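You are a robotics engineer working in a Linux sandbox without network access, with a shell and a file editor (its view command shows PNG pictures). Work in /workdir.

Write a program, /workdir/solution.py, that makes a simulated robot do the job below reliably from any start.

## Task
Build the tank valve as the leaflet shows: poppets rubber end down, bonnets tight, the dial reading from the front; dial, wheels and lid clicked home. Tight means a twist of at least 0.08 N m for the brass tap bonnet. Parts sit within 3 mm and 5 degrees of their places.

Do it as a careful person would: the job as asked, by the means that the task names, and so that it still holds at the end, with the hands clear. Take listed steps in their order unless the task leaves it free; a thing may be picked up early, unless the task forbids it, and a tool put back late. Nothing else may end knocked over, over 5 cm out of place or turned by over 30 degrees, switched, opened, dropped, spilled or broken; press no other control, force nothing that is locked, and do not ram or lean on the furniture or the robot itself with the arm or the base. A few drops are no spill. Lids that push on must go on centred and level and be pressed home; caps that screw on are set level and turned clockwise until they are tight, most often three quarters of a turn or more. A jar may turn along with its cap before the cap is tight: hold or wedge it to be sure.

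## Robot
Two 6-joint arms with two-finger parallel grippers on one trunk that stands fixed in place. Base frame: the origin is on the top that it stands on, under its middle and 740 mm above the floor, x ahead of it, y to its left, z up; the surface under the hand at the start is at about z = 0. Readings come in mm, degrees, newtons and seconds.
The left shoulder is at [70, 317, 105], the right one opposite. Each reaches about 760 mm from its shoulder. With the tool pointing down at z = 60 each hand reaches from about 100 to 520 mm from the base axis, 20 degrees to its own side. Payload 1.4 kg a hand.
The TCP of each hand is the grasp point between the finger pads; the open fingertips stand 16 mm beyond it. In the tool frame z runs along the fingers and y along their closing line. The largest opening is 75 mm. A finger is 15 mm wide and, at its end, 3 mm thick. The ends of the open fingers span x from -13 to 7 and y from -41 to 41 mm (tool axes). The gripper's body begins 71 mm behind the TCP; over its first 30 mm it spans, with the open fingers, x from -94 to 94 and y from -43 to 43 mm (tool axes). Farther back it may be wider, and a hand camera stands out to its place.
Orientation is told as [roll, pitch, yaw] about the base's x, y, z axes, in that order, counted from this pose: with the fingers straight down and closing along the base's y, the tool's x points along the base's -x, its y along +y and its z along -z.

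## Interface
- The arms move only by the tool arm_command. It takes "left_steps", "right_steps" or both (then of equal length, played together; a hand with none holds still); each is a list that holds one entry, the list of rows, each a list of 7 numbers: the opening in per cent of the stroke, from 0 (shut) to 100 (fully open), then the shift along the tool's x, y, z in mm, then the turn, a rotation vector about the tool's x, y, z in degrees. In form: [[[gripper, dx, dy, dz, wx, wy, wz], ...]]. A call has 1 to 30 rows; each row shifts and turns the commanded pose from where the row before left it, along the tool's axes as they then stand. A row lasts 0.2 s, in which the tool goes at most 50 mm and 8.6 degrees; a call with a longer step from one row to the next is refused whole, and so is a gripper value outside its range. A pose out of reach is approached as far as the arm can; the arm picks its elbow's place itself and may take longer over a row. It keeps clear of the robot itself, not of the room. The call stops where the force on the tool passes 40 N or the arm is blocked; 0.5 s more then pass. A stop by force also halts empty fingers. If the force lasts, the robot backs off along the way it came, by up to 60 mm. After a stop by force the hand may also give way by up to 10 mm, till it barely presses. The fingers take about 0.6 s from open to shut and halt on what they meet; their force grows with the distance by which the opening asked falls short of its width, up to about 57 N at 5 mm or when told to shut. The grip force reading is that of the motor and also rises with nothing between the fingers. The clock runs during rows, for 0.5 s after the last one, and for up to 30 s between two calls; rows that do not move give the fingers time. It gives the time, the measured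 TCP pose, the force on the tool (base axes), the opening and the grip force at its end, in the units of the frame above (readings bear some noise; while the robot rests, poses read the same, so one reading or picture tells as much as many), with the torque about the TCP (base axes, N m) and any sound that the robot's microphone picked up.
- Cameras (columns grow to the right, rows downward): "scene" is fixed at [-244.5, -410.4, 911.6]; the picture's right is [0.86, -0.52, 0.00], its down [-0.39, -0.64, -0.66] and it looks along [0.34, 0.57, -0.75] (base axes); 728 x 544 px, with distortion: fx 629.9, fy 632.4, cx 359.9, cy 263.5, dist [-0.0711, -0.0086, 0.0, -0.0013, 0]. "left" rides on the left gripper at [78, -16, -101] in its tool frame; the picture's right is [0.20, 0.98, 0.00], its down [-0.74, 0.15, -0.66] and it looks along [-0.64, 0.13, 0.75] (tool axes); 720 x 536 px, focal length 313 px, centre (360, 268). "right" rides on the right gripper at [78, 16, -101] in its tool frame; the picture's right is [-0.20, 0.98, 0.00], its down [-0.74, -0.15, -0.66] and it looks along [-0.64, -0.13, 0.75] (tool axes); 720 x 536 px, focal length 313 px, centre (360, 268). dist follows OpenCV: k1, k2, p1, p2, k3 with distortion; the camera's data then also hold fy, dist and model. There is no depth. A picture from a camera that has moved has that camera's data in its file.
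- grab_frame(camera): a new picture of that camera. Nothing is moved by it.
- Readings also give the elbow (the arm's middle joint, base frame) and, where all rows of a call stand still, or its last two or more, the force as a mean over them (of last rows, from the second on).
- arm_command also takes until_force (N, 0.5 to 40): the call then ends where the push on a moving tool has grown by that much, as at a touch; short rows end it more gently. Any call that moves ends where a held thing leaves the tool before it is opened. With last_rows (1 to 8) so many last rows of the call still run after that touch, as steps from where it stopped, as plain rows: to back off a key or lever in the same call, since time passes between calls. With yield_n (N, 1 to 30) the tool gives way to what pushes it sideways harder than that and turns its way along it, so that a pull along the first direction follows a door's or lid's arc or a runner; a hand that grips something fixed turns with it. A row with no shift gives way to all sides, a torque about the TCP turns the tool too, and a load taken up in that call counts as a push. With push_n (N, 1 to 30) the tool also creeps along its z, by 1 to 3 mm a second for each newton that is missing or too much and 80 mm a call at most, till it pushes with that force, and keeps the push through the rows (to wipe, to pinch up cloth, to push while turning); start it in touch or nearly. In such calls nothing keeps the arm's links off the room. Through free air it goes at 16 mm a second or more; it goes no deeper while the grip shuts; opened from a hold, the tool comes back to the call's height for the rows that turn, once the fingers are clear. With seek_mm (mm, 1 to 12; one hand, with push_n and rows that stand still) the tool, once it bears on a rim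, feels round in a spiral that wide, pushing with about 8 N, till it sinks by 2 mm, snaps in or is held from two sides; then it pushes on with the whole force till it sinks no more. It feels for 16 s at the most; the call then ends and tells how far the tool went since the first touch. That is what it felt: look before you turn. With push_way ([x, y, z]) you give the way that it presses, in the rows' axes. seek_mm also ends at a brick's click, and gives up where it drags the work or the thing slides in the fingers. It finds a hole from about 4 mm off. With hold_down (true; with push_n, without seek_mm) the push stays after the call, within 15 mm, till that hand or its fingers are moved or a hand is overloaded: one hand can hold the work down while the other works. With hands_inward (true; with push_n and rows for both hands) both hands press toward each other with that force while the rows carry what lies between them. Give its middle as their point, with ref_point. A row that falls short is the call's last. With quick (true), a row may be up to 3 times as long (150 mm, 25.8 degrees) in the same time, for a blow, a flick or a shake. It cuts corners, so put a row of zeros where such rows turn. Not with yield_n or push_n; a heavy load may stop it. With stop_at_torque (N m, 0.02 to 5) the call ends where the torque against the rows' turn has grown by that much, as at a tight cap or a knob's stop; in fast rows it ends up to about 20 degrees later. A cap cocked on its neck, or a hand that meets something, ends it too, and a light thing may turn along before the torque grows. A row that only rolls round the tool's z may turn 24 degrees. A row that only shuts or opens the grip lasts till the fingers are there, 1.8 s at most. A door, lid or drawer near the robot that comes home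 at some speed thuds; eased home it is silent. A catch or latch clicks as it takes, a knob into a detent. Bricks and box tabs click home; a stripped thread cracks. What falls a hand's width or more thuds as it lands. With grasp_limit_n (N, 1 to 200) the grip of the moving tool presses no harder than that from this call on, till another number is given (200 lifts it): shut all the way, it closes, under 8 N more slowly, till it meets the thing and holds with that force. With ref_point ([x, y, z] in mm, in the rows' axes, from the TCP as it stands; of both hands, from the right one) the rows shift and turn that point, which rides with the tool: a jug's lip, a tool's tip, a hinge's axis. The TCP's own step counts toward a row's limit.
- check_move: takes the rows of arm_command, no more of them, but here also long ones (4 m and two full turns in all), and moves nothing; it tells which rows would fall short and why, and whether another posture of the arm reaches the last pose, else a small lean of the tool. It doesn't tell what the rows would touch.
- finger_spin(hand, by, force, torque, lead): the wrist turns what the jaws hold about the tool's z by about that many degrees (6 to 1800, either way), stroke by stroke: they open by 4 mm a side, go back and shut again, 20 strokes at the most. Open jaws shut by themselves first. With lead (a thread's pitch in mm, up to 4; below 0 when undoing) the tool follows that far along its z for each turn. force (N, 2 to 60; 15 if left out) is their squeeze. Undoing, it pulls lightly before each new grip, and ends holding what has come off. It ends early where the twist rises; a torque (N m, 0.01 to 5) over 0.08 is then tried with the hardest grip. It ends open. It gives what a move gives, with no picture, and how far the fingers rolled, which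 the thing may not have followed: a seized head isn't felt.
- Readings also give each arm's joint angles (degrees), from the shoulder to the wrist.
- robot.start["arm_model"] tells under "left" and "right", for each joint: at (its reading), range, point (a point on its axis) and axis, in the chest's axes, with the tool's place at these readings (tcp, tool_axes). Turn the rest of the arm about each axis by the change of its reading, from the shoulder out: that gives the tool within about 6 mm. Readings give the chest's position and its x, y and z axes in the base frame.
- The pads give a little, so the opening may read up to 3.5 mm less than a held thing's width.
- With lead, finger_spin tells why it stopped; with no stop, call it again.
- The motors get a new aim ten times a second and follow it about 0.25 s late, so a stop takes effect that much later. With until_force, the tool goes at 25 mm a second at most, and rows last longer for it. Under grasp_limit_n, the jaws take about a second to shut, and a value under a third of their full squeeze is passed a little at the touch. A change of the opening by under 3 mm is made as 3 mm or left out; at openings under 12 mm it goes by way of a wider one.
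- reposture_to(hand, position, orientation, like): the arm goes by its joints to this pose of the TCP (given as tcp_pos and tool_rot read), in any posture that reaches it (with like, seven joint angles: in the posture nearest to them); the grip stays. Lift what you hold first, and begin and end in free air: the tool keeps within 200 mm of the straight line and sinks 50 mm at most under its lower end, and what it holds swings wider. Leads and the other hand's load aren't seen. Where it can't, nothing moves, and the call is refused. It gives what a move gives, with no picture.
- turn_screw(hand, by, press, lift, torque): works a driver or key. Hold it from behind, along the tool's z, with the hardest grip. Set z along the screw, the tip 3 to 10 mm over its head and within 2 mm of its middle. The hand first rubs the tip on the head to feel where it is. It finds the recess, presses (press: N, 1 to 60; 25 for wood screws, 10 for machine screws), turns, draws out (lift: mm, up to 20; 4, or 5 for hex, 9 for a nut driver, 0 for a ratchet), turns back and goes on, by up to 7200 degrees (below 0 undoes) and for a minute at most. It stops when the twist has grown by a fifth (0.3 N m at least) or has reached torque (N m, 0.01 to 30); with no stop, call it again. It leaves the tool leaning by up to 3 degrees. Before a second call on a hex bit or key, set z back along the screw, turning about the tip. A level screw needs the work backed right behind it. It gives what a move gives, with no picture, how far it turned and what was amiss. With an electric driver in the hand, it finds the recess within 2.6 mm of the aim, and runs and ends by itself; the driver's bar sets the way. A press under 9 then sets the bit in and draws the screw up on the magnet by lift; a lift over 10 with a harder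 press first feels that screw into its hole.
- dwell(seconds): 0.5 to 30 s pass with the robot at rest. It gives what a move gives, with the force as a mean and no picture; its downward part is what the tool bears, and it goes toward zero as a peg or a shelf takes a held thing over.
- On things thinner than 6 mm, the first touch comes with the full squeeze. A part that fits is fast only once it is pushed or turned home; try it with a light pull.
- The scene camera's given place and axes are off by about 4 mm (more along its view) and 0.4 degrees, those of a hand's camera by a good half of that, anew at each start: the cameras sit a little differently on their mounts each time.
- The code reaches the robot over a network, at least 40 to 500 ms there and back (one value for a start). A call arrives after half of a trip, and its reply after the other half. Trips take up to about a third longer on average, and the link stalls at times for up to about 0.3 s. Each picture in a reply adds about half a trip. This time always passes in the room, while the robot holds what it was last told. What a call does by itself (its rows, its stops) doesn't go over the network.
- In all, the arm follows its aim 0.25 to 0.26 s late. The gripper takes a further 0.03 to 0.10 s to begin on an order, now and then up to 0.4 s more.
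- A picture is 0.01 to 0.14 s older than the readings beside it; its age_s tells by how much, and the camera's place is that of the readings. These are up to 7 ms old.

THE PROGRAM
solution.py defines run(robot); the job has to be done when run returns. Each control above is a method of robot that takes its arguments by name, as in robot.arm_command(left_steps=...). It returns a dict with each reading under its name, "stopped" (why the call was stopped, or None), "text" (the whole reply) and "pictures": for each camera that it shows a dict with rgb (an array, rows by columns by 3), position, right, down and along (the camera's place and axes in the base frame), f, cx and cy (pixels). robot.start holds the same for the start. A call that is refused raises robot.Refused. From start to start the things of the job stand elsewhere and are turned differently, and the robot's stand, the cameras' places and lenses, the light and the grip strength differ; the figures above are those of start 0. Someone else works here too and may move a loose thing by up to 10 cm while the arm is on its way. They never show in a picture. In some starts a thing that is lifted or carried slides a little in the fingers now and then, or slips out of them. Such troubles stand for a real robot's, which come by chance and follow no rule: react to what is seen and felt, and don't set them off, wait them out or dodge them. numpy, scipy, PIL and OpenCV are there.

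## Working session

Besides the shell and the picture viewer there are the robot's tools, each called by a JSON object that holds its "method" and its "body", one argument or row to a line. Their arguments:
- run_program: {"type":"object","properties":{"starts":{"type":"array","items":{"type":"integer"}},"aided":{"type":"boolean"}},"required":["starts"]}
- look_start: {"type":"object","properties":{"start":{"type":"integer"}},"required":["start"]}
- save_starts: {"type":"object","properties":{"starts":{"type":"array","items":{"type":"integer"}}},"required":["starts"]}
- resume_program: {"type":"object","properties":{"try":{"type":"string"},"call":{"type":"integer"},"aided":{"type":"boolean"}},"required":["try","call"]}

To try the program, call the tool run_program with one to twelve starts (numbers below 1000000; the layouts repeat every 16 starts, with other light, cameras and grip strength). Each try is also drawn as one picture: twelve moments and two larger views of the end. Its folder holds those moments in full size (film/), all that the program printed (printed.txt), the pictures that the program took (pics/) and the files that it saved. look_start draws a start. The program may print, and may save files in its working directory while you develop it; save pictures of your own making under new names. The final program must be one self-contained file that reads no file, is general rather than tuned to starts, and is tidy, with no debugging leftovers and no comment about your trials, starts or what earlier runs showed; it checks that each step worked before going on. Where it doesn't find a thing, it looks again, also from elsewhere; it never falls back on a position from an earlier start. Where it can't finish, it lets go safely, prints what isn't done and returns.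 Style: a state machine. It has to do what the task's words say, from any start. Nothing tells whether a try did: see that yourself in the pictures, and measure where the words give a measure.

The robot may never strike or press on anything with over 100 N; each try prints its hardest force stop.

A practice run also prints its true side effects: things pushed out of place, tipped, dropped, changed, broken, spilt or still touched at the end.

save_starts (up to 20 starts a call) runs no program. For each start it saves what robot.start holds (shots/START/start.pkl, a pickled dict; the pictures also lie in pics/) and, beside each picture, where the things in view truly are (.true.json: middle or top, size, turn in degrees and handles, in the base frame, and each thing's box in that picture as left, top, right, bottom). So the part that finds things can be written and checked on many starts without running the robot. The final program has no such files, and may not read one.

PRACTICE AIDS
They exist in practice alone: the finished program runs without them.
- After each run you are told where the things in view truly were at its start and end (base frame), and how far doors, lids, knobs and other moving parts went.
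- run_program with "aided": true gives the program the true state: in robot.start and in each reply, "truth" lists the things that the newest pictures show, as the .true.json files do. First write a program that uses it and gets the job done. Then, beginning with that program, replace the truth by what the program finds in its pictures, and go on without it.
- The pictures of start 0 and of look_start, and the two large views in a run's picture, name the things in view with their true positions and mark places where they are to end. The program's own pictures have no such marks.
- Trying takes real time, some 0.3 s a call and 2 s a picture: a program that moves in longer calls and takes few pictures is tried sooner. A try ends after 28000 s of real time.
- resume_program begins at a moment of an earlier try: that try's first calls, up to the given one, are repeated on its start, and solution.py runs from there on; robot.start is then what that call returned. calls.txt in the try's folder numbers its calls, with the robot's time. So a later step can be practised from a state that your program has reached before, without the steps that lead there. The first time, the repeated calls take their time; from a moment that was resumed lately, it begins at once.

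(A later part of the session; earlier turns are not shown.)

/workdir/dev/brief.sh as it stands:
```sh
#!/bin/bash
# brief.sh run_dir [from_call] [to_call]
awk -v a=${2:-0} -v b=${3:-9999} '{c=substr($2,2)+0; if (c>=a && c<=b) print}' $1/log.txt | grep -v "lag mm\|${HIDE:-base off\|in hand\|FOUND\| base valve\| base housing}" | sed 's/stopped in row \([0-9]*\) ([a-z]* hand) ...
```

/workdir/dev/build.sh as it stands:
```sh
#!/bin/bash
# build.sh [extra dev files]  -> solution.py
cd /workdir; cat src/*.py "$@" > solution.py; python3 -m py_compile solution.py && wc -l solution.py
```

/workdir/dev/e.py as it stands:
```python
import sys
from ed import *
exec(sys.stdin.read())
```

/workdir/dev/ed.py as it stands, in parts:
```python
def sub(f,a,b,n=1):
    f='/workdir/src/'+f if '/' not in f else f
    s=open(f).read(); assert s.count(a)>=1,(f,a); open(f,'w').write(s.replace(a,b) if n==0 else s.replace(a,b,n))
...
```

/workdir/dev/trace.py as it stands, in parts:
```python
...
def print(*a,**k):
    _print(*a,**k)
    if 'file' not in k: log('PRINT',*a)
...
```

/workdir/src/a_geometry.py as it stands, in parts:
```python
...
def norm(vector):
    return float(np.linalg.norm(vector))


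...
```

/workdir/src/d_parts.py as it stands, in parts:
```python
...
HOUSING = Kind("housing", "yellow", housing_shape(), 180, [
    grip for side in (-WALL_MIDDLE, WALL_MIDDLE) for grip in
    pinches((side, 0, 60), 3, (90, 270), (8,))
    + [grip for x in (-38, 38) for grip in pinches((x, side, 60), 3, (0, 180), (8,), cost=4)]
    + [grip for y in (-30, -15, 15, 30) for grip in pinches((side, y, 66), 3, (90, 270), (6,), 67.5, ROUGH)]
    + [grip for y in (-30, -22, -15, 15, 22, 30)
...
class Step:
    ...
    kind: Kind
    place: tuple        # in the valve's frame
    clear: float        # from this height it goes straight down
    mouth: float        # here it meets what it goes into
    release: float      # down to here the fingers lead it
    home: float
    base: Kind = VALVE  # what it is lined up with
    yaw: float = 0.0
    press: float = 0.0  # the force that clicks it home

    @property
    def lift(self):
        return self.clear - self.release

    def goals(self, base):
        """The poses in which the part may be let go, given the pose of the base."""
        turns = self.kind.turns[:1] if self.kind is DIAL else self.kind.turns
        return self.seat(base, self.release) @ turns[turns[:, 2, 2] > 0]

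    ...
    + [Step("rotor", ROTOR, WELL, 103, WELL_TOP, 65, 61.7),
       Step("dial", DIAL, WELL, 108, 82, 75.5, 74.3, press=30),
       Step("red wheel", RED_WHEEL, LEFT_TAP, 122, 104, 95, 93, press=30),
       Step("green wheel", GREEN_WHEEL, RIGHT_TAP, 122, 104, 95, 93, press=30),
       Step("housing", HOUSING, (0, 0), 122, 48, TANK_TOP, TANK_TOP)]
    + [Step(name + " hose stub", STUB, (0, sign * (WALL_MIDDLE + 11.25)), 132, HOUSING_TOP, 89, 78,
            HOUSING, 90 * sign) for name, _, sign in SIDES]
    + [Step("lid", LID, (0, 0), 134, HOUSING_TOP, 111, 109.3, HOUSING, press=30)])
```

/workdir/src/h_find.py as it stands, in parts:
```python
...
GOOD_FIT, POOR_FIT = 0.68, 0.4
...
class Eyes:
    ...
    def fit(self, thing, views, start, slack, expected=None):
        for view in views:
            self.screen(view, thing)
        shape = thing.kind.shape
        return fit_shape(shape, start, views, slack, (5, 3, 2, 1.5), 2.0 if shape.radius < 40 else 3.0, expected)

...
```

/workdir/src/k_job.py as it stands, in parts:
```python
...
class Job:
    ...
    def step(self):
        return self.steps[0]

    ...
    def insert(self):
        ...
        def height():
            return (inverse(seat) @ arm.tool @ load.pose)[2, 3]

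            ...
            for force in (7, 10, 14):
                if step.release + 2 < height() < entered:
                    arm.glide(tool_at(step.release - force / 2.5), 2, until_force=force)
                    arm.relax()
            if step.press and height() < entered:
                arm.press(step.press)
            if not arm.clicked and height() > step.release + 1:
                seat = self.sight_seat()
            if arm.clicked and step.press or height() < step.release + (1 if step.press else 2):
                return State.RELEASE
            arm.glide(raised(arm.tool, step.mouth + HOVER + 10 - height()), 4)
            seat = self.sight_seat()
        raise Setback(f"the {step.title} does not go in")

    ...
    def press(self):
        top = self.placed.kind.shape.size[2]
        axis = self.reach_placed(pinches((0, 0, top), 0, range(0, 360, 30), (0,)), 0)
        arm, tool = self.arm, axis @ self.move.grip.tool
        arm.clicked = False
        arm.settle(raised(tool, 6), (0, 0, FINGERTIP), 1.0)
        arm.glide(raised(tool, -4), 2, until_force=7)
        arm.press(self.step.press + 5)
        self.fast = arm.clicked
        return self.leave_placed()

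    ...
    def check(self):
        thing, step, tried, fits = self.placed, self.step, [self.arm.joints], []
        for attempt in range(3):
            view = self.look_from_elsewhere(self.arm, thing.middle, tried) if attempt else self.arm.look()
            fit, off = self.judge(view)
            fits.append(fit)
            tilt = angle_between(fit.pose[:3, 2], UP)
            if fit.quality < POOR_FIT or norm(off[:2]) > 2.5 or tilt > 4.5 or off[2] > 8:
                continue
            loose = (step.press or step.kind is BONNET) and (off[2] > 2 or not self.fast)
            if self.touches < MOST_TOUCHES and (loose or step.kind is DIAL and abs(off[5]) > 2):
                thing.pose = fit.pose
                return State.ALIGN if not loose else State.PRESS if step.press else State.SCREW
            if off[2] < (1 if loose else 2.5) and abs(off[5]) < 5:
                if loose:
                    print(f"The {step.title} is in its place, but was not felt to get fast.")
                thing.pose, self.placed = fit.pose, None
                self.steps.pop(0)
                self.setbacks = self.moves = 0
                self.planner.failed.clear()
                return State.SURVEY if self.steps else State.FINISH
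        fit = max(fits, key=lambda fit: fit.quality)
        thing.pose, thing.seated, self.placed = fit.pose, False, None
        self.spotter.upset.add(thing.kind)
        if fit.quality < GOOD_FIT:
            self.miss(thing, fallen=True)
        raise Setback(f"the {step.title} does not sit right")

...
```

View /workdir/v/a.png

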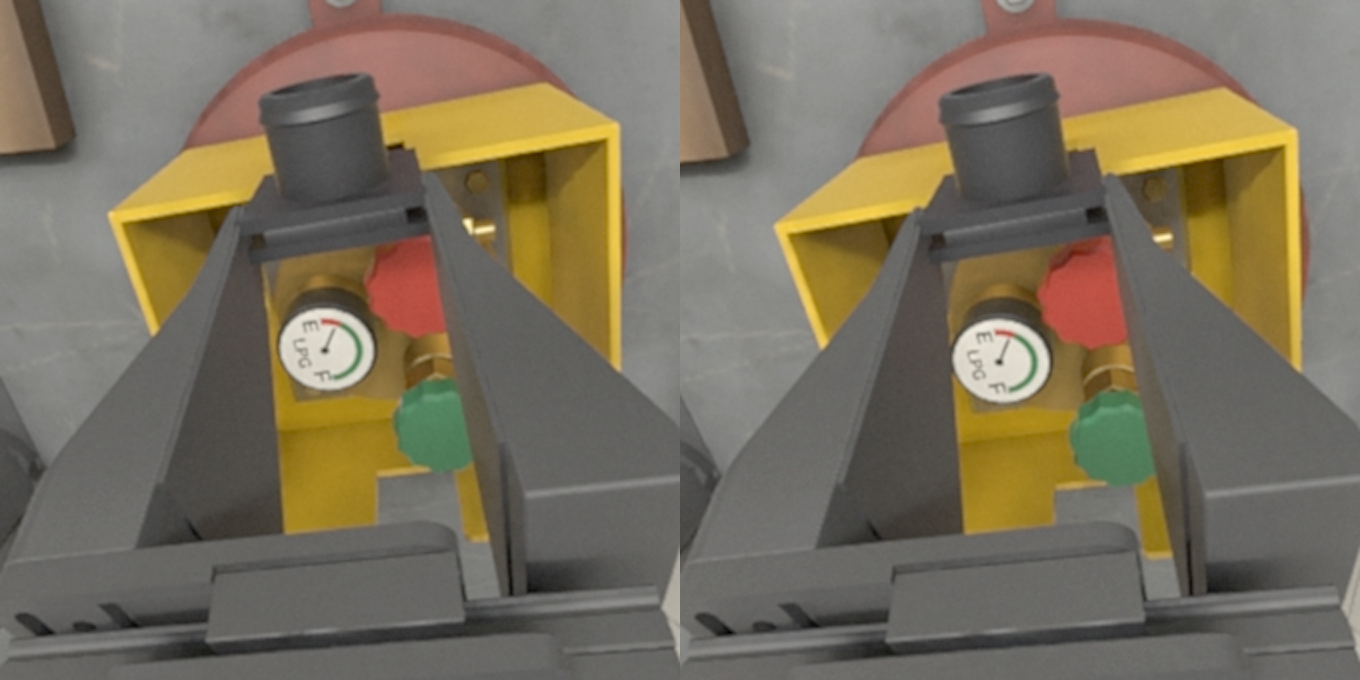

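```bash
cd /workdir; python3 dev/e.py <<'E'
sub('d_parts.py','''    press: float = 0.0  # the force that clicks it home
''','''    press: float = 0.0  # the force that clicks it home
    slack: float = 2.0  # it may be let go so much too high
''')
sub('d_parts.py','''75.5, 74.3, press=30),''','''75.5, 74.3, press=30, slack=1),''')
sub('d_parts.py','''LEFT_TAP, 122, 104, 95, 93, press=30),''','''LEFT_TAP, 122, 104, 95, 93, press=30, slack=1),''')
sub('d_parts.py','''RIGHT_TAP, 122, 104, 95, 93, press=30),''','''RIGHT_TAP, 122, 104, 95, 93, press=30, slack=1),''')
sub('d_parts.py','''            HOUSING, 90 * sign) for''','''            HOUSING, 90 * sign, slack=7) for''')
sub('d_parts.py','''109.3, HOUSING, press=30)])''','''109.3, HOUSING, press=30, slack=1)])''')
sub('k_job.py','''height() < step.release + (1 if step.press else 2):''','''height() < step.release + step.slack:''')
sub('k_job.py','''        arm.press(self.step.press + 5)
        self.fast = arm.clicked
''','''        arm.press(self.step.press + 3)
        self.fast = self.fast or arm.clicked
''')
sub('k_job.py','''            if fit.quality < POOR_FIT or norm(off[:2]) > 2.5 or tilt > 4.5 or off[2] > 8:
                continue
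''','''            highest = 2 if self.fast and not attempt else 8     # a single picture is a poor judge of height
            if fit.quality < POOR_FIT or norm(off[:2]) > 2.5 or tilt > 4.5 or off[2] > highest:
                continue
''')
E
grep -h "check .*q0\|off \[" runs/0{25,27,29,31}_start*/log.txt | paste - - | awk '{print}' | python3 -c "
import sys,re,collections,numpy as np
D=collections.defaultdict(list)
for l in sys.stdin:
    m=re.search(r'check (.*?) q([0-9.]+).*off \[(.*?)\].*fast (\w+)',l)
    if m: D[m[1],m[4]].append([float(m[2])]+[float(x) for x in m[3].split()])
for k,v in sorted(D.items()):
    v=np.array(v); print(k,len(v),'q min %.2f'%v[:,0].min(),'z pct',np.percentile(v[:,3],[0,5,50,95,100]).round(1),'xy max %.1f'%np.hypot(v[:,1],v[:,2]).max(),'yaw',np.percentile(v[:,6],[0,100]).round(1))
"
```

```text
('bonnet', 'False') 60 q min 0.65 z pct [1.3 3.2 5.3 6.9 7.5] xy max 0.9 yaw [0. 0.]
('bonnet', 'True') 63 q min 0.66 z pct [-1.6 -1.   0.3  1.8  2.3] xy max 1.6 yaw [0. 0.]
('dial', 'True') 31 q min 0.89 z pct [-0.8 -0.6  0.   0.6  0.8] xy max 0.8 yaw [-1.5  3.5]
('green wheel', 'False') 3 q min 0.63 z pct [-0.3 -0.3  0.1  5.8  6.4] xy max 1.3 yaw [0. 0.]
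('green wheel', 'True') 32 q min 0.57 z pct [-1.7 -1.3 -0.   2.2  4. ] xy max 1.8 yaw [-0.1  0.1]
('hose stub', 'False') 61 q min 0.60 z pct [-0.9 -0.2  0.6  1.9  6. ] xy max 3.1 yaw [-1.2  0.9]
('housing', 'False') 32 q min 0.72 z pct [-1.3 -1.2 -0.7 -0.1  0.1] xy max 1.8 yaw [-0.4  0.8]
('lid', 'True') 31 q min 0.78 z pct [-3.4 -1.4 -0.5  0.2  0.5] xy max 2.1 yaw [-0.5  0.4]
('poppet', 'False') 66 q min 0.47 z pct [-6.  -0.4  0.7  1.7  9.4] xy max 0.6 yaw [0. 0.]
('red wheel', 'True') 32 q min 0.51 z pct [-1.  -0.6  0.   0.8  1. ] xy max 0.5 yaw [0.  0.1]
('rotor', 'False') 26 q min 0.73 z pct [-0.5 -0.4  0.1  0.5  0.7] xy max 0.3 yaw [0. 0.]
```

```bash
cd /workdir; cp -r src bak/src_032; dev/build.sh dev/trace.py; OMP_NUM_THREADS=1 python3 -c "import solution"
```

```text
2757 solution.py
```

{"method": "run_program", "body": {
  "starts": [190,191,192,193,194,195,196,197,198,199,200,201]
}}

```text
start 190: the program ran to its end; ended at 949 s after 496 calls; force stops 0; side effects: none; picture: runs/032_start190/film.png
truly, at the start (base frame, mm): tap poppet middle [128.0, -10.0, 24.0], turned -119.0 degrees; tap poppet middle [109.0, -45.0, 24.0], turned -119.0 degrees; gauge magnet rotor middle [336.0, -13.0, 10.0], turned 57.0 degrees; yellow valve housing middle [83.0, -614.0, 38.0], turned 24.0 degrees; vent hose stub middle [409.0, -454.0, 19.0], turned 54.0 degrees; vent hose stub middle [267.0, -313.0, 19.0], turned 66.0 degrees; brass tap bonnet middle [173.0, 106.0, 16.0], turned -85.0 degrees; red hand wheel middle [341.0, -84.0, 8.0], turned 81.0 degrees; brass tap bonnet middle [380.0, 244.0, 11.0], turned 87.0 degrees; green hand wheel middle [149.0, -208.0, 8.0], turned 24.0 degrees; level dial middle [265.0, 206.0, 8.0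], turned -152.0 degrees; clear housing lid middle [480.0, 112.0, 14.0], turned -64.0 degrees; tank valve leaflet middle [624.0, -258.0, 133.0], turned -85.0 degrees; small drilled block middle [118.0, -27.0, 11.0], turned -119.0 degrees
truly, at the end (base frame, mm): yellow valve housing middle [315.0, -200.0, 78.0], turned -90.0 degrees; vent hose stub middle [316.0, -277.0, 97.0], turned -90.0 degrees; vent hose stub middle [315.0, -122.0, 97.0], turned 90.0 degrees; brass tap bonnet middle [329.0, -173.0, 88.0], turned -121.0 degrees; red hand wheel middle [329.0, -173.0, 101.0], turned -60.0 degrees; brass tap bonnet middle [329.0, -227.0, 88.0], turned 120.0 degrees; green hand wheel middle [329.0, -227.0, 101.0], turned -91.0 degrees; level dial middle [293.0, -200.0, 82.0], turned -90.0 degrees; clear housing lid middle [315.0, -200.0, 123.0], turned -90.0 degrees
Setback: the hose stub has slipped out of the fingers
The valve is built.

start 191: the program ran to its end; ended at 960 s after 487 calls; force stops 0; side effects: none; picture: runs/032_start191/film.png
truly, at the start (base frame, mm): tap poppet middle [163.0, 62.0, 24.0], turned -70.0 degrees; tap poppet middle [245.0, 32.0, 14.0], turned 101.0 degrees; gauge magnet rotor middle [352.0, 215.0, 10.0], turned 166.0 degrees; yellow valve housing middle [352.0, -361.0, 38.0], turned -18.0 degrees; vent hose stub middle [131.0, -465.0, 19.0], turned -7.0 degrees; vent hose stub middle [464.0, -98.0, 19.0], turned -26.0 degrees; brass tap bonnet middle [287.0, 78.0, 11.0], turned 119.0 degrees; red hand wheel middle [145.0, -133.0, 8.0], turned 3.0 degrees; brass tap bonnet middle [273.0, 192.0, 11.0], turned 91.0 degrees; green hand wheel middle [198.0, 205.0, 8.0], turned 23.0 degrees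; level dial middle [437.0, 302.0, 8.0], turned -114.0 degrees; clear housing lid middle [508.0, 160.0, 14.0], turned 144.0 degrees; tank valve leaflet middle [642.0, -175.0, 133.0], turned -85.0 degrees; small drilled block middle [170.0, 43.0, 11.0], turned -70.0 degrees
truly, at the end (base frame, mm): yellow valve housing middle [315.0, -100.0, 78.0], turned 90.0 degrees; vent hose stub middle [315.0, -22.0, 97.0], turned 90.0 degrees; vent hose stub middle [315.0, -178.0, 97.0], turned -90.0 degrees; brass tap bonnet middle [329.0, -73.0, 88.0], turned 60.0 degrees; red hand wheel middle [329.0, -73.0, 101.0], turned 60.0 degrees; brass tap bonnet middle [329.0, -127.0, 88.0], turned -179.0 degrees; green hand wheel middle [329.0, -127.0, 101.0], turned -150.0 degrees; level dial middle [293.0, -100.0, 82.0], turned -90.0 degrees; clear housing lid middle [315.0, -100.0, 123.0], turned 90.0 degrees
The valve is built.

start 192: the program ran to its end; ended at 982 s after 510 calls; force stops 0; side effects: none; picture: runs/032_start192/film.png
truly, at the start (base frame, mm): tap poppet middle [156.0, 453.0, 24.0], turned -73.0 degrees; tap poppet middle [168.0, 415.0, 24.0], turned -73.0 degrees; gauge magnet rotor middle [340.0, 667.0, 10.0], turned -47.0 degrees; yellow valve housing middle [380.0, 0.0, 38.0], turned -169.0 degrees; vent hose stub middle [245.0, 59.0, 19.0], turned 179.0 degrees; vent hose stub middle [126.0, -158.0, 19.0], turned -62.0 degrees; brass tap bonnet middle [268.0, 510.0, 11.0], turned 38.0 degrees; red hand wheel middle [478.0, 231.0, 8.0], turned -73.0 degrees; brass tap bonnet middle [217.0, 573.0, 11.0], turned -135.0 degrees; green hand wheel middle [89.0, 641.0, 8.0], turned -93.0 degrees; level dial middle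 [302.0, 571.0, 8.0], turned -82.0 degrees; clear housing lid middle [426.0, 495.0, 14.0], turned -82.0 degrees; small drilled block middle [162.0, 434.0, 11.0], turned -73.0 degrees
truly, at the end (base frame, mm): yellow valve housing middle [315.0, 250.0, 78.0], turned -90.0 degrees; vent hose stub middle [316.0, 172.0, 97.0], turned -90.0 degrees; vent hose stub middle [314.0, 328.0, 97.0], turned 90.0 degrees; brass tap bonnet middle [329.0, 223.0, 88.0], turned -120.0 degrees; red hand wheel middle [329.0, 277.0, 101.0], turned 120.0 degrees; brass tap bonnet middle [329.0, 277.0, 88.0], turned 120.0 degrees; green hand wheel middle [329.0, 223.0, 101.0], turned -90.0 degrees; level dial middle [293.0, 250.0, 82.0], turned -89.0 degrees; clear housing lid middle [315.0, 250.0, 123.0], turned -90.0 degrees
Setback: the lid has slipped out of the fingers
The valve is built.

start 193: the program ran to its end; ended at 1011 s after 525 calls; force stops 0; side effects: none; picture: runs/032_start193/film.png
truly, at the start (base frame, mm): tap poppet middle [187.0, -86.0, 24.0], turned -94.0 degrees; tap poppet middle [333.0, -135.0, 14.0], turned -8.0 degrees; gauge magnet rotor middle [323.0, -50.0, 10.0], turned 23.0 degrees; yellow valve housing middle [135.0, -530.0, 38.0], turned 45.0 degrees; vent hose stub middle [374.0, -459.0, 19.0], turned 172.0 degrees; vent hose stub middle [199.0, -747.0, 19.0], turned 72.0 degrees; brass tap bonnet middle [275.0, -43.0, 16.0], turned -129.0 degrees; red hand wheel middle [406.0, -183.0, 8.0], turned 66.0 degrees; brass tap bonnet middle [188.0, 34.0, 11.0], turned 152.0 degrees; green hand wheel middle [382.0, 188.0, 8.0], turned -90.0 degrees; level dial middle [358.0, 63.0, 8.0], turned -79.0 degrees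; clear housing lid middle [520.0, 37.0, 14.0], turned -76.0 degrees; tank valve leaflet middle [596.0, -353.0, 133.0], turned -91.0 degrees; small drilled block middle [186.0, -106.0, 11.0], turned -94.0 degrees
truly, at the end (base frame, mm): yellow valve housing middle [315.0, -300.0, 78.0], turned 90.0 degrees; vent hose stub middle [315.0, -222.0, 97.0], turned 90.0 degrees; vent hose stub middle [316.0, -377.0, 97.0], turned -90.0 degrees; brass tap bonnet middle [329.0, -273.0, 88.0], turned 119.0 degrees; red hand wheel middle [329.0, -273.0, 101.0], turned 90.0 degrees; brass tap bonnet middle [329.0, -327.0, 88.0], turned -117.0 degrees; green hand wheel middle [329.0, -327.0, 101.0], turned -120.0 degrees; level dial middle [293.0, -300.0, 82.0], turned -89.0 degrees; clear housing lid middle [315.0, -300.0, 123.0], turned -90.0 degrees
The valve is built.

start 194: the program ran to its end; ended at 979 s after 520 calls; force stops 0; side effects: none; picture: runs/032_start194/film.png
truly, at the start (base frame, mm): tap poppet middle [125.0, 6.0, 24.0], turned -77.0 degrees; tap poppet middle [171.0, -82.0, 14.0], turned -155.0 degrees; gauge magnet rotor middle [362.0, 300.0, 10.0], turned 77.0 degrees; yellow valve housing middle [378.0, -347.0, 38.0], turned 87.0 degrees; vent hose stub middle [236.0, -237.0, 19.0], turned 119.0 degrees; vent hose stub middle [350.0, -483.0, 19.0], turned 30.0 degrees; brass tap bonnet middle [319.0, 83.0, 16.0], turned -98.0 degrees; red hand wheel middle [455.0, 4.0, 8.0], turned 51.0 degrees; brass tap bonnet middle [154.0, 176.0, 16.0], turned -51.0 degrees; green hand wheel middle [278.0, 326.0, 8.0], turned 77.0 degrees; level dial middle [318.0, 187.0, 8.0], turned 148.0 degrees; clear housing lid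 middle [455.0, 144.0, 14.0], turned 33.0 degrees; tank valve leaflet middle [578.0, -278.0, 133.0], turned -89.0 degrees; small drilled block middle [129.0, -14.0, 11.0], turned -77.0 degrees
truly, at the end (base frame, mm): yellow valve housing middle [315.0, -100.0, 78.0], turned 90.0 degrees; vent hose stub middle [316.0, -178.0, 97.0], turned -90.0 degrees; vent hose stub middle [316.0, -22.0, 97.0], turned 90.0 degrees; brass tap bonnet middle [329.0, -73.0, 88.0], turned -120.0 degrees; red hand wheel middle [329.0, -73.0, 101.0], turned 30.0 degrees; brass tap bonnet middle [329.0, -127.0, 88.0], turned -121.0 degrees; green hand wheel middle [329.0, -127.0, 101.0], turned 90.0 degrees; level dial middle [293.0, -100.0, 82.0], turned -91.0 degrees; clear housing lid middle [315.0, -100.0, 123.0], turned -90.0 degrees
The valve is built.

start 195: the program ran to its end; ended at 1508 s after 738 calls; force stops 0; side effects: none; picture: runs/032_start195/film.png
truly, at the start (base frame, mm): tap poppet middle [174.0, 80.0, 24.0], turned -76.0 degrees; tap poppet middle [192.0, -69.0, 14.0], turned 35.0 degrees; gauge magnet rotor middle [414.0, 0.0, 10.0], turned -63.0 degrees; yellow valve housing middle [425.0, -323.0, 38.0], turned -149.0 degrees; vent hose stub middle [406.0, -459.0, 19.0], turned 43.0 degrees; vent hose stub middle [125.0, -496.0, 19.0], turned -94.0 degrees; red hand wheel middle [129.0, -86.0, 8.0], turned -86.0 degrees; green hand wheel middle [50.0, 98.0, 8.0], turned 27.0 degrees; level dial middle [321.0, 236.0, 8.0], turned -94.0 degrees; clear housing lid middle [446.0, 119.0, 14.0], turned 174.0 degrees; tank valve leaflet middle [653.0, -135.0, 133.0], turned -91.0 degrees; small drilled block middle [179.0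, 60.0, 11.0], turned -76.0 degrees
truly, at the end (base frame, mm): yellow valve housing middle [315.0, -100.0, 78.0], turned -90.0 degrees; vent hose stub middle [315.0, -22.0, 97.0], turned 90.0 degrees; vent hose stub middle [315.0, -178.0, 97.0], turned -90.0 degrees; brass tap bonnet middle [329.0, -73.0, 88.0], turned -180.0 degrees; red hand wheel middle [329.0, -73.0, 101.0], turned 150.0 degrees; brass tap bonnet middle [329.0, -127.0, 88.0], turned 59.0 degrees; green hand wheel middle [329.0, -127.0, 101.0], turned -30.0 degrees; level dial middle [293.0, -100.0, 82.0], turned -91.0 degrees; clear housing lid middle [315.0, -100.0, 123.0], turned 90.0 degrees
Setback: the right bonnet does not go in
Setback: the dial has slipped out of the fingers
Setback: the dial has slipped out of the fingers
Setback: the hose stub has slipped out of the fingers
The valve is built.

start 196: the program ran to its end; ended at 1018 s after 519 calls; force stops 0; side effects: none; picture: runs/032_start196/film.png
truly, at the start (base frame, mm): tap poppet middle [352.0, 145.0, 24.0], turned -69.0 degrees; tap poppet middle [366.0, 108.0, 24.0], turned -69.0 degrees; gauge magnet rotor middle [416.0, 47.0, 10.0], turned -100.0 degrees; yellow valve housing middle [429.0, -302.0, 38.0], turned -80.0 degrees; vent hose stub middle [143.0, -159.0, 19.0], turned 24.0 degrees; vent hose stub middle [276.0, -590.0, 19.0], turned 37.0 degrees; brass tap bonnet middle [162.0, 96.0, 16.0], turned -123.0 degrees; red hand wheel middle [219.0, 57.0, 8.0], turned 32.0 degrees; brass tap bonnet middle [311.0, 212.0, 11.0], turned -179.0 degrees; green hand wheel middle [169.0, 227.0, 8.0], turned -150.0 degrees; level dial middle [410.0, 297.0, 8.0], turned -120.0 degrees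; clear housing lid middle [593.0, 174.0, 14.0], turned -88.0 degrees; small drilled block middle [359.0, 126.0, 11.0], turned -69.0 degrees; tank valve leaflet middle [667.0, -224.0, 133.0], turned -90.0 degrees
truly, at the end (base frame, mm): yellow valve housing middle [315.0, -100.0, 78.0], turned -90.0 degrees; vent hose stub middle [315.0, -178.0, 97.0], turned -90.0 degrees; vent hose stub middle [316.0, -22.0, 97.0], turned 90.0 degrees; brass tap bonnet middle [329.0, -73.0, 88.0], turned 179.0 degrees; red hand wheel middle [329.0, -73.0, 101.0], turned -90.0 degrees; brass tap bonnet middle [329.0, -127.0, 88.0], turned 180.0 degrees; green hand wheel middle [329.0, -127.0, 101.0], turned -180.0 degrees; level dial middle [293.0, -100.0, 82.0], turned -90.0 degrees; clear housing lid middle [315.0, -100.0, 123.0], turned -90.0 degrees
The valve is built.

start 197: the program ran to its end; ended at 1092 s after 553 calls; force stops 0; side effects: none; picture: runs/032_start197/film.png
truly, at the start (base frame, mm): tap poppet middle [276.0, -59.0, 24.0], turned -54.0 degrees; tap poppet middle [357.0, -152.0, 14.0], turned -14.0 degrees; gauge magnet rotor middle [356.0, 123.0, 10.0], turned -149.0 degrees; yellow valve housing middle [150.0, -520.0, 38.0], turned -148.0 degrees; vent hose stub middle [402.0, -553.0, 19.0], turned -39.0 degrees; vent hose stub middle [499.0, -360.0, 19.0], turned 6.0 degrees; brass tap bonnet middle [166.0, 28.0, 11.0], turned 174.0 degrees; brass tap bonnet middle [262.0, 18.0, 16.0], turned -57.0 degrees; green hand wheel middle [467.0, 64.0, 8.0], turned 99.0 degrees; level dial middle [255.0, 75.0, 8.0], turned 20.0 degrees; clear housing lid middle [457.0, -83.0, 14.0], turned 179.0 degrees; tank valve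 leaflet middle [660.0, -353.0, 133.0], turned -89.0 degrees; small drilled block middle [287.0, -75.0, 11.0], turned -54.0 degrees
truly, at the end (base frame, mm): gauge magnet rotor middle [293.0, -300.0, 72.0], turned 62.0 degrees; yellow valve housing middle [315.0, -300.0, 78.0], turned -90.0 degrees; vent hose stub middle [316.0, -378.0, 97.0], turned -90.0 degrees; vent hose stub middle [315.0, -222.0, 97.0], turned 90.0 degrees; brass tap bonnet middle [329.0, -327.0, 88.0], turned -120.0 degrees; red hand wheel middle [329.0, -273.0, 101.0], turned -60.0 degrees; brass tap bonnet middle [329.0, -273.0, 88.0], turned -121.0 degrees; green hand wheel middle [329.0, -327.0, 101.0], turned 59.0 degrees; level dial middle [293.0, -300.0, 82.0], turned -91.0 degrees; clear housing lid middle [315.0, -300.0, 123.0], turned -180.0 degrees
Setback: the rotor has slipped out of the fingers
The valve is built.

start 198: the program ran to its end; ended at 1019 s after 507 calls; force stops 0; side effects: none; picture: runs/032_start198/film.png
truly, at the start (base frame, mm): tap poppet middle [168.0, -63.0, 24.0], turned -96.0 degrees; tap poppet middle [281.0, -34.0, 14.0], turned 34.0 degrees; gauge magnet rotor middle [289.0, 95.0, 10.0], turned -34.0 degrees; yellow valve housing middle [107.0, -619.0, 38.0], turned -116.0 degrees; vent hose stub middle [303.0, -653.0, 19.0], turned 57.0 degrees; vent hose stub middle [243.0, -303.0, 19.0], turned -65.0 degrees; brass tap bonnet middle [294.0, 15.0, 16.0], turned -74.0 degrees; red hand wheel middle [507.0, -83.0, 8.0], turned -110.0 degrees; brass tap bonnet middle [266.0, 176.0, 11.0], turned 154.0 degrees; green hand wheel middle [203.0, 80.0, 8.0], turned 170.0 degrees; level dial middle [402.0, 35.0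, 8.0], turned -96.0 degrees; clear housing lid middle [556.0, 137.0, 14.0], turned -109.0 degrees; tank valve leaflet middle [537.0, -414.0, 133.0], turned -98.0 degrees; small drilled block middle [166.0, -82.0, 11.0], turned -96.0 degrees
truly, at the end (base frame, mm): yellow valve housing middle [315.0, -200.0, 78.0], turned -90.0 degrees; vent hose stub middle [315.0, -123.0, 97.0], turned 90.0 degrees; vent hose stub middle [315.0, -278.0, 97.0], turned -90.0 degrees; brass tap bonnet middle [329.0, -173.0, 88.0], turned -120.0 degrees; red hand wheel middle [329.0, -173.0, 101.0], turned -180.0 degrees; brass tap bonnet middle [329.0, -227.0, 88.0], turned -60.0 degrees; green hand wheel middle [329.0, -227.0, 101.0], turned 150.0 degrees; level dial middle [293.0, -200.0, 82.0], turned -91.0 degrees; clear housing lid middle [315.0, -200.0, 123.0], turned -90.0 degrees
Setback: the bonnet has slipped out of the fingers
The valve is built.

start 199: the program ran to its end; ended at 1374 s after 613 calls; force stops 0; side effects: none; picture: runs/032_start199/film.png
truly, at the start (base frame, mm): tap poppet middle [380.0, 125.0, 24.0], turned -99.0 degrees; tap poppet middle [173.0, -78.0, 14.0], turned 62.0 degrees; gauge magnet rotor middle [457.0, -43.0, 10.0], turned 147.0 degrees; yellow valve housing middle [313.0, -405.0, 38.0], turned -169.0 degrees; vent hose stub middle [400.0, -236.0, 19.0], turned 120.0 degrees; vent hose stub middle [146.0, -191.0, 19.0], turned -93.0 degrees; brass tap bonnet middle [137.0, 181.0, 16.0], turned -86.0 degrees; red hand wheel middle [260.0, 147.0, 8.0], turned 117.0 degrees; brass tap bonnet middle [232.0, 254.0, 11.0], turned 93.0 degrees; green hand wheel middle [449.0, 63.0, 8.0], turned 80.0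 degrees; level dial middle [347.0, 326.0, 8.0], turned 34.0 degrees; clear housing lid middle [572.0, 192.0, 14.0], turned 107.0 degrees; small drilled block middle [377.0, 105.0, 11.0], turned -99.0 degrees; tank valve leaflet middle [655.0, -268.0, 133.0], turned -96.0 degrees
truly, at the end (base frame, mm): yellow valve housing middle [315.0, -100.0, 78.0], turned -90.0 degrees; vent hose stub middle [316.0, -178.0, 97.0], turned -90.0 degrees; vent hose stub middle [316.0, -23.0, 97.0], turned 90.0 degrees; brass tap bonnet middle [329.0, -73.0, 88.0], turned 120.0 degrees; red hand wheel middle [329.0, -73.0, 101.0], turned 90.0 degrees; brass tap bonnet middle [329.0, -127.0, 88.0], turned 179.0 degrees; green hand wheel middle [329.0, -127.0, 101.0], turned 58.0 degrees; level dial middle [293.0, -100.0, 82.0], turned -91.0 degrees; clear housing lid middle [321.0, -101.0, 126.0], turned 89.0 degrees
The lid is in its place, but was not felt to get fast.
The valve is built.

start 200: the program ran to its end; ended at 943 s after 518 calls; force stops 0; side effects: none; picture: runs/032_start200/film.png
truly, at the start (base frame, mm): tap poppet middle [304.0, 209.0, 24.0], turned -58.0 degrees; tap poppet middle [239.0, 108.0, 14.0], turned -70.0 degrees; gauge magnet rotor middle [447.0, 79.0, 10.0], turned -122.0 degrees; yellow valve housing middle [422.0, -243.0, 38.0], turned 71.0 degrees; vent hose stub middle [294.0, -362.0, 19.0], turned -177.0 degrees; vent hose stub middle [158.0, -210.0, 19.0], turned -14.0 degrees; red hand wheel middle [160.0, 91.0, 8.0], turned 33.0 degrees; brass tap bonnet middle [172.0, 406.0, 11.0], turned -15.0 degrees; green hand wheel middle [463.0, 196.0, 8.0], turned 21.0 degrees; level dial middle [382.0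, 410.0, 8.0], turned 67.0 degrees; clear housing lid middle [519.0, 334.0, 14.0], turned 18.0 degrees; small drilled block middle [315.0, 192.0, 11.0], turned -58.0 degrees; tank valve leaflet middle [662.0, -111.0, 133.0], turned -92.0 degrees
truly, at the end (base frame, mm): yellow valve housing middle [315.0, 0.0, 78.0], turned 90.0 degrees; vent hose stub middle [315.0, -78.0, 97.0], turned -90.0 degrees; vent hose stub middle [315.0, 78.0, 97.0], turned 90.0 degrees; brass tap bonnet middle [329.0, 27.0, 88.0], turned 120.0 degrees; red hand wheel middle [329.0, 27.0, 101.0], turned -30.0 degrees; level dial middle [293.0, 0.0, 82.0], turned -90.0 degrees; clear housing lid middle [315.0, 0.0, 123.0], turned 0.0 degrees; small drilled block middle [315.0, 192.0, 11.0], turned -58.0 degrees
The valve is built.

start 201: the program ran to its end; ended at 1071 s after 510 calls; force stops 0; side effects: none; picture: runs/032_start201/film.png
truly, at the start (base frame, mm): tap poppet middle [371.0, 178.0, 24.0], turned -65.0 degrees; tap poppet middle [171.0, 82.0, 14.0], turned 175.0 degrees; gauge magnet rotor middle [318.0, 450.0, 10.0], turned 118.0 degrees; yellow valve housing middle [259.0, -244.0, 38.0], turned -160.0 degrees; vent hose stub middle [386.0, -262.0, 19.0], turned 85.0 degrees; vent hose stub middle [421.0, -388.0, 19.0], turned 95.0 degrees; brass tap bonnet middle [145.0, 234.0, 16.0], turned -63.0 degrees; red hand wheel middle [137.0, 1.0, 8.0], turned -103.0 degrees; brass tap bonnet middle [236.0, 252.0, 11.0], turned 120.0 degrees; green hand wheel middle [462.0, 39.0, 8.0], turned -87.0 degrees; level dial middle [331.0, 318.0, 8.0], turned -119.0 degrees; clear housing lid middle [532.0, 373.0, 14.0], turned 88.0 degrees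; small drilled block middle [379.0, 160.0, 11.0], turned -65.0 degrees; tank valve leaflet middle [633.0, -27.0, 133.0], turned -98.0 degrees
truly, at the end (base frame, mm): yellow valve housing middle [315.0, 0.0, 78.0], turned -90.0 degrees; vent hose stub middle [314.0, 78.0, 97.0], turned 90.0 degrees; vent hose stub middle [314.0, -77.0, 97.0], turned -90.0 degrees; brass tap bonnet middle [329.0, 27.0, 88.0], turned 120.0 degrees; red hand wheel middle [329.0, 27.0, 101.0], turned -150.0 degrees; brass tap bonnet middle [329.0, -27.0, 88.0], turned -178.0 degrees; green hand wheel middle [329.0, -27.0, 101.0], turned -91.0 degrees; level dial middle [293.0, 0.0, 82.0], turned -90.0 degrees; clear housing lid middle [315.0, 0.0, 123.0], turned 0.0 degrees
Setback: the rotor has slipped out of the fingers
The valve is built.
```

```bash
cd /workdir; grep -n "MOVE lid" runs/032_start199/log.txt; HIDE="xxxx" W=190 dev/brief.sh runs/032_start199 520 620 | cut -c1-190 | head -150
```

```text
1180: 910 c516 MOVE lid left cost 8.1 from [573.4 191.7  13.4] tilt 23/22 w 37 bite 5 final
c520 dwe l 0 {'seconds': 0.5} t1192 tcp [570.7, 195.0, 79.2] F [-0.1, 0.3, -0.2] w 58.9
c521 confirm lid True at [572.8 190.6 13. ] tilt 0 yaw -163 doubt 1.1 scores [0.85, 0.85, 0.85, 0.84]
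c521 GRASP
c522 arm l 2 t1194 tcp [569.7, 190.6, 56.0] F [0.2, -0.5, 0.5] w 58.9
c523 arm l 5 u12 t1196 tcp [573.2, 191.1, 32.9] F [-0.2, -0.9, 0.8] w 58.9
c524 arm l 1 t1197 tcp [570.1, 191.4, 29.8] F [2.3, -0.9, 0.6] w 58.9
c525 arm l 3 {'grasp_limit_n': 57.0} t1198 tcp [570.1, 191.7, 30.0] F [-1.8, -0.2, -0.2] w 36.6
c526 arm l 5 t1200 tcp [570.9, 193.0, 74.8] F [-3.2, 0.6, -2.5] w 36.6
c527 load lid q0.80 758 at [573.4 191.1 58.6] tilt 0.1 yaw -162.5
c527 in hand [-1.9 -0.1 -2.1 0. -0.3 -0.3] slide [-0.9 -0.1 -0.3 0.3 0. -0.3]
c527 CARRY
c528 arm l 24 t1207 tcp [311.1, -97.7, 165.3] F [0.2, -0.4, -0.5] w 36.6
c529 dwe l 0 {'seconds': 0.5} t1208 tcp [311.0, -97.7, 165.2] F [0.4, -0.7, -0.7] w 36.6
c529 INSERT
c530 load lid q0.82 761 at [313.6 -96.3 147.4] tilt 0.3 yaw 179.8
c530 in hand [-1.7 -0.3 -2.3 -0. -0.1 -0.3] slide [ 0.2 -0.2 -0.3 -0.1 0.1 0. ]
c530 base housing q0.85 290 at [315.8 -99. 77.9] tilt 0.1 yaw 179.8
c530 base off [ 0.2 0.2 1. -0. 0. -0.2]
c530 over seat [ 2.2 -2.8 133.7 -0.1 0.1 0. ]
c531 arm l 1 t1210 tcp [313.4, -99.9, 165.1] F [-1.1, 2.8, -2.4] w 36.6
c532 arm l 3 u10 t1211 tcp [313.7, -100.8, 149.1] F [0.5, 0.1, 0.3] w 36.6
c533 load lid q0.83 760 at [316.5 -99.3 131.3] tilt 0.3 yaw 179.9
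c533 in hand [-1.7 -0.2 -2.3 -0.1 -0.1 -0.2] slide [ 0.2 -0.1 -0.2 -0.1 0.1 0.1]
c533 base housing q0.71 348 at [319.2 -99.7 76.4] tilt 0.1 yaw 179.8
c533 base off [-3.1 0.9 -0.4 0. 0.1 -0.2]
c533 over seat [ 2.7 -0.5 119. -0.2 -0.2 0. ]
c534 arm l 1 t1213 tcp [317.3, -101.6, 149.9] F [-1.6, 2.3, -1.6] w 36.6
c535 arm l 1 t1214 tcp [315.8, -101.5, 147.9] F [1.2, -1.0, 0.6] w 36.6
c536 arm l 1 t1215 tcp [315.8, -101.2, 147.7] F [0.7, -1.7, 0.0] w 36.6
c537 arm l 4 u7 t1217 tcp [317.1, -100.6, 146.3] F [0.6, 0.7, -0.2] w 36.6 STOP4
c538 load lid q0.81 761 at [319.9 -99.2 128.6] tilt 0.7 yaw 179.6
c538 in hand [-1.7 -0.3 -2.4 0.1 -0.1 -0.2] slide [ 0.2 -0.2 -0.3 0.1 0.1 0.1]
c538 base housing q0.83 442 at [316.8 -99.1 78.1] tilt 0.5 yaw 179.9
c538 base off [-1. 0.1 1.3 0.4 -0.4 -0.1]
c538 over seat [ -3.1 0.3 114.7 -0. 1.1 -0.3]
c539 arm l 3 {'push_n': 9, 'seek_mm': 5} t1235 tcp [318.4, -98.9, 143.4] F [-3.1, 0.9, 7.6] w 36.6 the left tool went since the first touch: [-0.9, 0.6, -1.3]
c540 arm l 1 t1236 tcp [318.6, -98.8, 143.7] F [-3.2, 1.0, 3.3] w 36.6
c541 load lid q0.81 763 at [321.8 -97.6 126.1] tilt 2.2 yaw 179.1
c541 in hand [-1.9 -0.2 -2.4 0. 1.1 0.2] slide [ 0.3 -0.1 -0.4 -0. 1.3 0.5]
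c541 base housing q0.54 501 at [314.8 -98.5 79.4] tilt 1.4 yaw -179.4
c541 base off [ 0.8 0.5 2.5 -1.2 -0.7 0.6]
c541 over seat [ -7.1 -1.4 111. 1.9 2.8 -1.5]
c542 arm l 7 {'until_force': np.float64(13.5)} t1238 tcp [317.8, -99.9, 144.1] F [-1.4, 1.5, 0.0] w 36.6 STOP6
c543 arm l 10 {'until_force': np.float64(22.5)} t1241 tcp [317.3, -100.2, 143.4] F [-1.8, 2.3, 1.2] w 36.6 STOP9
c544 arm l 13 {'until_force': np.float64(30.0)} t1245 tcp [316.7, -100.5, 141.2] F [-1.9, 1.4, 12.3] w 36.6 STOP13
c545 arm l 2 t1246 tcp [316.8, -100.8, 142.1] F [-4.1, 4.8, 6.1] w 36.6
c546 arm l 1 t1247 tcp [316.6, -100.4, 143.0] F [-0.6, 0.0, 5.9] w 36.5
c546 RELEASE
c547 arm l 3 t1249 tcp [316.8, -101.5, 144.1] F [0.0, -0.9, 1.7] w 46.6
c548 arm l 3 t1250 tcp [314.1, -97.9, 162.5] F [-0.5, 0.9, -0.9] w 46.6
c548 CHECK
c549 base housing q0.74 139 at [316.6 -99.3 77.9] tilt 0.1 yaw -180.0
c549 base off [-0.6 0.5 1. 0. -0. -0. ]
c549 check lid q0.49 741 at [316.3 -98.7 124.1] tilt 0.7 yaw 178.6
c549 off [-0.3 -0.3 2.2 -0.6 0.3 -1.5] likeness fast False
c549 PRESS
c550 arm l 18 t1256 tcp [284.9, 298.2, 431.7] F [0.5, 0.1, 2.2] w 46.6
c551 dwe l 0 {'seconds': 0.5} t1257 tcp [284.9, 298.4, 431.6] F [-0.4, 0.2, 0.3] w 46.6
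c552 arm r 14 t1261 tcp [313.9, -94.2, 180.9] F [0.4, 0.5, 1.5] w 0.0
c553 dwe r 0 {'seconds': 0.5} t1262 tcp [313.9, -94.3, 180.7] F [-0.3, -0.2, -0.4] w 0.0
c554 base housing q0.68 303 at [316.7 -98.3 77.2] tilt 0.2 yaw 179.8
c554 base off [-0.6 -0.6 0.3 0.3 0. -0.3]
c555 arm r 2 t1264 tcp [313.2, -95.1, 160.5] F [0.6, 0.1, 1.4] w 0.0
c556 arm r 1 t1265 tcp [314.9, -94.3, 160.4] F [-1.7, -1.8, -0.1] w 0.0
c557 arm r 5 u7 t1266 tcp [315.3, -93.9, 157.6] F [-1.2, -1.2, 0.6] w 0.0 STOP4
c558 arm r 8 {'until_force': np.float64(14.85)} t1268 tcp [315.2, -95.0, 157.4] F [-1.9, -0.1, 0.7] w 0.0 STOP4
c559 arm r 11 {'until_force': np.float64(24.75)} t1270 tcp [314.5, -94.2, 157.0] F [-1.2, -0.9, 7.6] w 0.0 STOP7
c560 arm r 1 t1272 tcp [315.6, -94.8, 157.4] F [-2.3, -0.8, 1.0] w 0.0
c561 arm r 13 {'until_force': np.float64(33.0)} t1274 tcp [314.5, -94.3, 156.2] F [-0.4, 0.6, 14.0] w 0.0 STOP9
c562 arm r 2 t1276 tcp [315.0, -94.3, 157.0] F [-2.2, 0.1, 4.7] w 0.0
c563 arm r 4 t1277 tcp [315.0, -93.9, 180.1] F [-1.1, -1.0, -0.8] w 0.0
c563 CHECK
c564 base housing q0.73 294 at [316.7 -98.9 77.4] tilt 0.2 yaw 179.7
c564 base off [-0.7 -0.1 0.5 0.4 0. -0.3]
c564 check lid q0.54 675 at [317.7 -99.7 125.2] tilt 2.7 yaw 179.5
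c564 off [-2.2 0.6 3.3 -1.1 2.5 -0.5] likeness fast False
c564 PRESS
c565 base housing q0.76 392 at [316.9 -99.2 76.9] tilt 0.1 yaw 179.9
c565 base off [-0.8 0.3 0. 0.1 0.1 -0.1]
c566 arm r 2 t1280 tcp [315.1, -94.1, 159.7] F [1.1, 0.1, 0.5] w 0.0
c567 arm r 1 t1281 tcp [314.8, -95.0, 159.9] F [-0.7, -1.1, -0.2] w 0.0
c568 arm r 5 u7 t1282 tcp [315.0, -95.7, 157.6] F [0.3, -0.7, 1.1] w 0.0 STOP4
c569 arm r 8 {'until_force': np.float64(14.85)} t1284 tcp [314.2, -95.5, 157.7] F [-1.6, -1.4, 0.2] w 0.0 STOP5
c570 arm r 11 {'until_force': np.float64(24.75)} t1286 tcp [314.4, -96.6, 156.9] F [-0.5, -1.3, 7.5] w 0.0 STOP7
c571 arm r 1 t1287 tcp [314.4, -96.6, 158.1] F [0.0, -1.1, -1.0] w 0.0
c572 arm r 13 {'until_force': np.float64(33.0)} t1290 tcp [313.9, -97.5, 156.4] F [0.3, 0.2, 17.9] w 0.0 STOP10
c573 arm r 2 t1291 tcp [313.9, -97.4, 157.7] F [-1.5, -0.7, 4.0] w 0.0
c574 arm r 4 t1293 tcp [313.6, -98.0, 179.8] F [0.2, 0.3, 0.5] w 0.0
c574 CHECK
c575 base housing q0.75 405 at [317.6 -99.6 76.9] tilt 0.1 yaw 179.7
c575 base off [-1.5 0.7 0.1 0.2 0.1 -0.3]
c575 check lid q0.68 687 at [317.7 -99.6 124.9] tilt 3.6 yaw 179.6
c575 off [-2.4 0.6 2.9 -0.8 3.5 -0.4] likeness fast False
c576 arm r 20 t1299 tcp [236.4, -153.0, 167.7] F [-0.1, 0.9, 0.7] w 15.0
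c577 dwe r 0 {'seconds': 0.5} t1300 tcp [236.4, -153.0, 167.6] F [0.2, 1.0, 1.1] w 15.0
c578 base housing q0.92 321 at [316.8 -99.9 75.1] tilt 0.4 yaw 179.8
c578 base off [-1.1 1. -1.7 0.2 -0.4 -0.2]
c578 check lid q0.86 520 at [321.7 -99.4 126.1] tilt 2.8 yaw 179.6
c578 off [-6.3 0.6 4.2 0.1 2.8 -0.4] likeness fast False
c579 arm r 19 t1306 tcp [214.4, -163.4, 162.7] F [0.7, 0.0, -0.9] w 15.0
c580 arm r 18 t1310 tcp [227.2, -118.0, 189.7] F [0.1, 0.5, 0.2] w 15.0
c581 dwe r 0 {'seconds': 0.5} t1311 tcp [227.2, -118.0, 189.7] F [0.1, 0.1, 0.7] w 15.0
c582 base housing q0.76 191 at [318.1 -95.3 74.5] tilt 0.5 yaw -179.8
c582 base off [-2.1 -3.2 -2.4 -0.4 -0.1 0.2]
c582 check lid q0.62 466 at [ 317.5 -100.6 123.2] tilt 1.0 yaw 179.6
c582 off [-1.5 1.6 1.3 -0.7 0.5 -0.4] likeness fast False
c582 PRESS
c583 arm r 22 t1318 tcp [313.5, -93.8, 178.9] F [-1.4, -0.7, -1.1] w 0.0
c584 dwe r 0 {'seconds': 0.5} t1319 tcp [313.5, -93.8, 179.0] F [-0.6, -1.0, -0.5] w 0.0
c585 base housing q0.74 313 at [317.3 -99.4 77. ] tilt 0.0 yaw 179.6
c585 base off [-1.2 0.6 0.2 0.1 -0. -0.4]
c586 arm r 2 t1321 tcp [315.7, -95.7, 159.8] F [0.5, 0.4, 0.5] w 0.0
c587 arm r 5 u7 t1322 tcp [315.0, -95.1, 157.9] F [-1.3, -0.6, -1.1] w 0.0 STOP4
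c588 arm r 8 {'until_force': np.float64(14.85)} t1324 tcp [314.9, -95.6, 157.6] F [-1.0, 0.8, 1.4] w 0.0 STOP5
c589 arm r 11 {'until_force': np.float64(24.75)} t1326 tcp [315.1, -96.0, 156.8] F [-0.6, -0.1, 6.9] w 0.0 STOP7
c590 arm r 1 t1327 tcp [315.2, -95.6, 157.0] F [0.5, 0.2, 4.1] w 0.0
c591 arm r 13 {'until_force': np.float64(33.0)} t1330 tcp [313.9, -95.4, 156.4] F [1.9, -0.4, 17.8] w 0.0 STOP10
c592 arm r 2 t1331 tcp [314.5, -95.6, 157.7] F [-1.5, -0.8, 2.7] w 0.0
c593 arm r 4 t1333 tcp [314.0, -96.4, 180.8] F [-0.3, -0.4, -0.4] w 0.0
c593 CHECK
c594 base housing q0.77 290 at [317.6 -99.3 77.1] tilt 0.1 yaw 179.8
c594 base off [-1.5 0.4 0.2 0.1 0.1 -0.3]
c594 check lid q0.54 692 at [317.3 -99.6 121.9] tilt 1.3 yaw 178.8
c594 off [-1.1 1. -0. 1.1 -0.8 -1.2] likeness fast False
c594 PRESS
c595 base housing q0.70 238 at [317.6 -99.4 77.4] tilt 0.2 yaw 179.8
c595 base off [-1.4 0.6 0.6 -0. 0.1 -0.2]
c596 arm r 2 t1335 tcp [315.8, -95.8, 160.5] F [-1.0, -0.4, -0.9] w 0.0
c597 arm r 5 u7 t1337 tcp [315.2, -96.0, 157.6] F [-1.2, 0.0, 0.9] w 0.0 STOP4
c598 arm r 8 {'until_force': np.float64(14.85)} t1339 tcp [315.2, -96.0, 157.3] F [-0.3, -0.8, 2.5] w 0.0 STOP5
c599 arm r 11 {'until_force': np.float64(24.75)} t1341 tcp [314.3, -95.6, 156.9] F [0.5, -1.3, 8.0] w 0.0 STOP8
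c600 arm r 1 t1342 tcp [315.1, -96.0, 157.1] F [-0.4, -0.4, 2.7] w 0.0
c601 arm r 13 {'until_force': np.float64(33.0)} t1345 tcp [314.5, -96.5, 156.5] F [-0.6, 0.9, 17.9] w 0.0 STOP9
c602 arm r 2 t1346 tcp [314.4, -96.5, 157.5] F [-0.9, -0.6, 4.1] w 0.0
c603 arm r 4 t1348 tcp [314.6, -96.9, 180.7] F [-0.2, -0.9, -0.3] w 0.0
c603 CHECK
c604 base housing q0.70 243 at [317.3 -99.5 77.4] tilt 0.1 yaw 179.8
c604 base off [-1.2 0.8 0.6 0. 0.1 -0.2]
c604 check lid q0.55 496 at [ 318.1 -100.3 117.3] tilt 1.9 yaw 178.7
c604 off [-2. 1.8 -4.7 1.9 -0.4 -1.3] likeness fast False
c605 arm r 20 t1353 tcp [262.5, -188.6, 205.5] F [0.6, -0.1, 0.4] w 15.0
c606 dwe r 0 {'seconds': 0.5} t1354 tcp [262.5, -188.7, 205.5] F [0.6, 0.6, 0.8] w 15.0
c607 base housing q0.75 216 at [ 317.3 -100.4 77.2] tilt 0.3 yaw 179.5
c607 base off [-1.2 1.4 0.3 0.4 0. -0.5]
c607 check lid q0.81 539 at [ 320.6 -100.1 127.5] tilt 2.4 yaw 179.8
c607 off [-5.1 1.2 5.5 -0.2 2.4 -0.2] likeness fast False
c608 arm r 19 t1360 tcp [194.5, -175.2, 164.9] F [-0.4, 0.9, -1.0] w 15.0
c609 arm r 19 t1365 tcp [192.1, -147.8, 222.1] F [0.5, 0.6, -0.1] w 15.0
c610 dwe r 0 {'seconds': 0.5} t1366 tcp [192.1, -147.8, 222.1] F [0.6, -0.9, 0.3] w 15.0
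c611 base housing q0.81 176 at [315.8 -97.8 77. ] tilt 0.0 yaw 179.8
```

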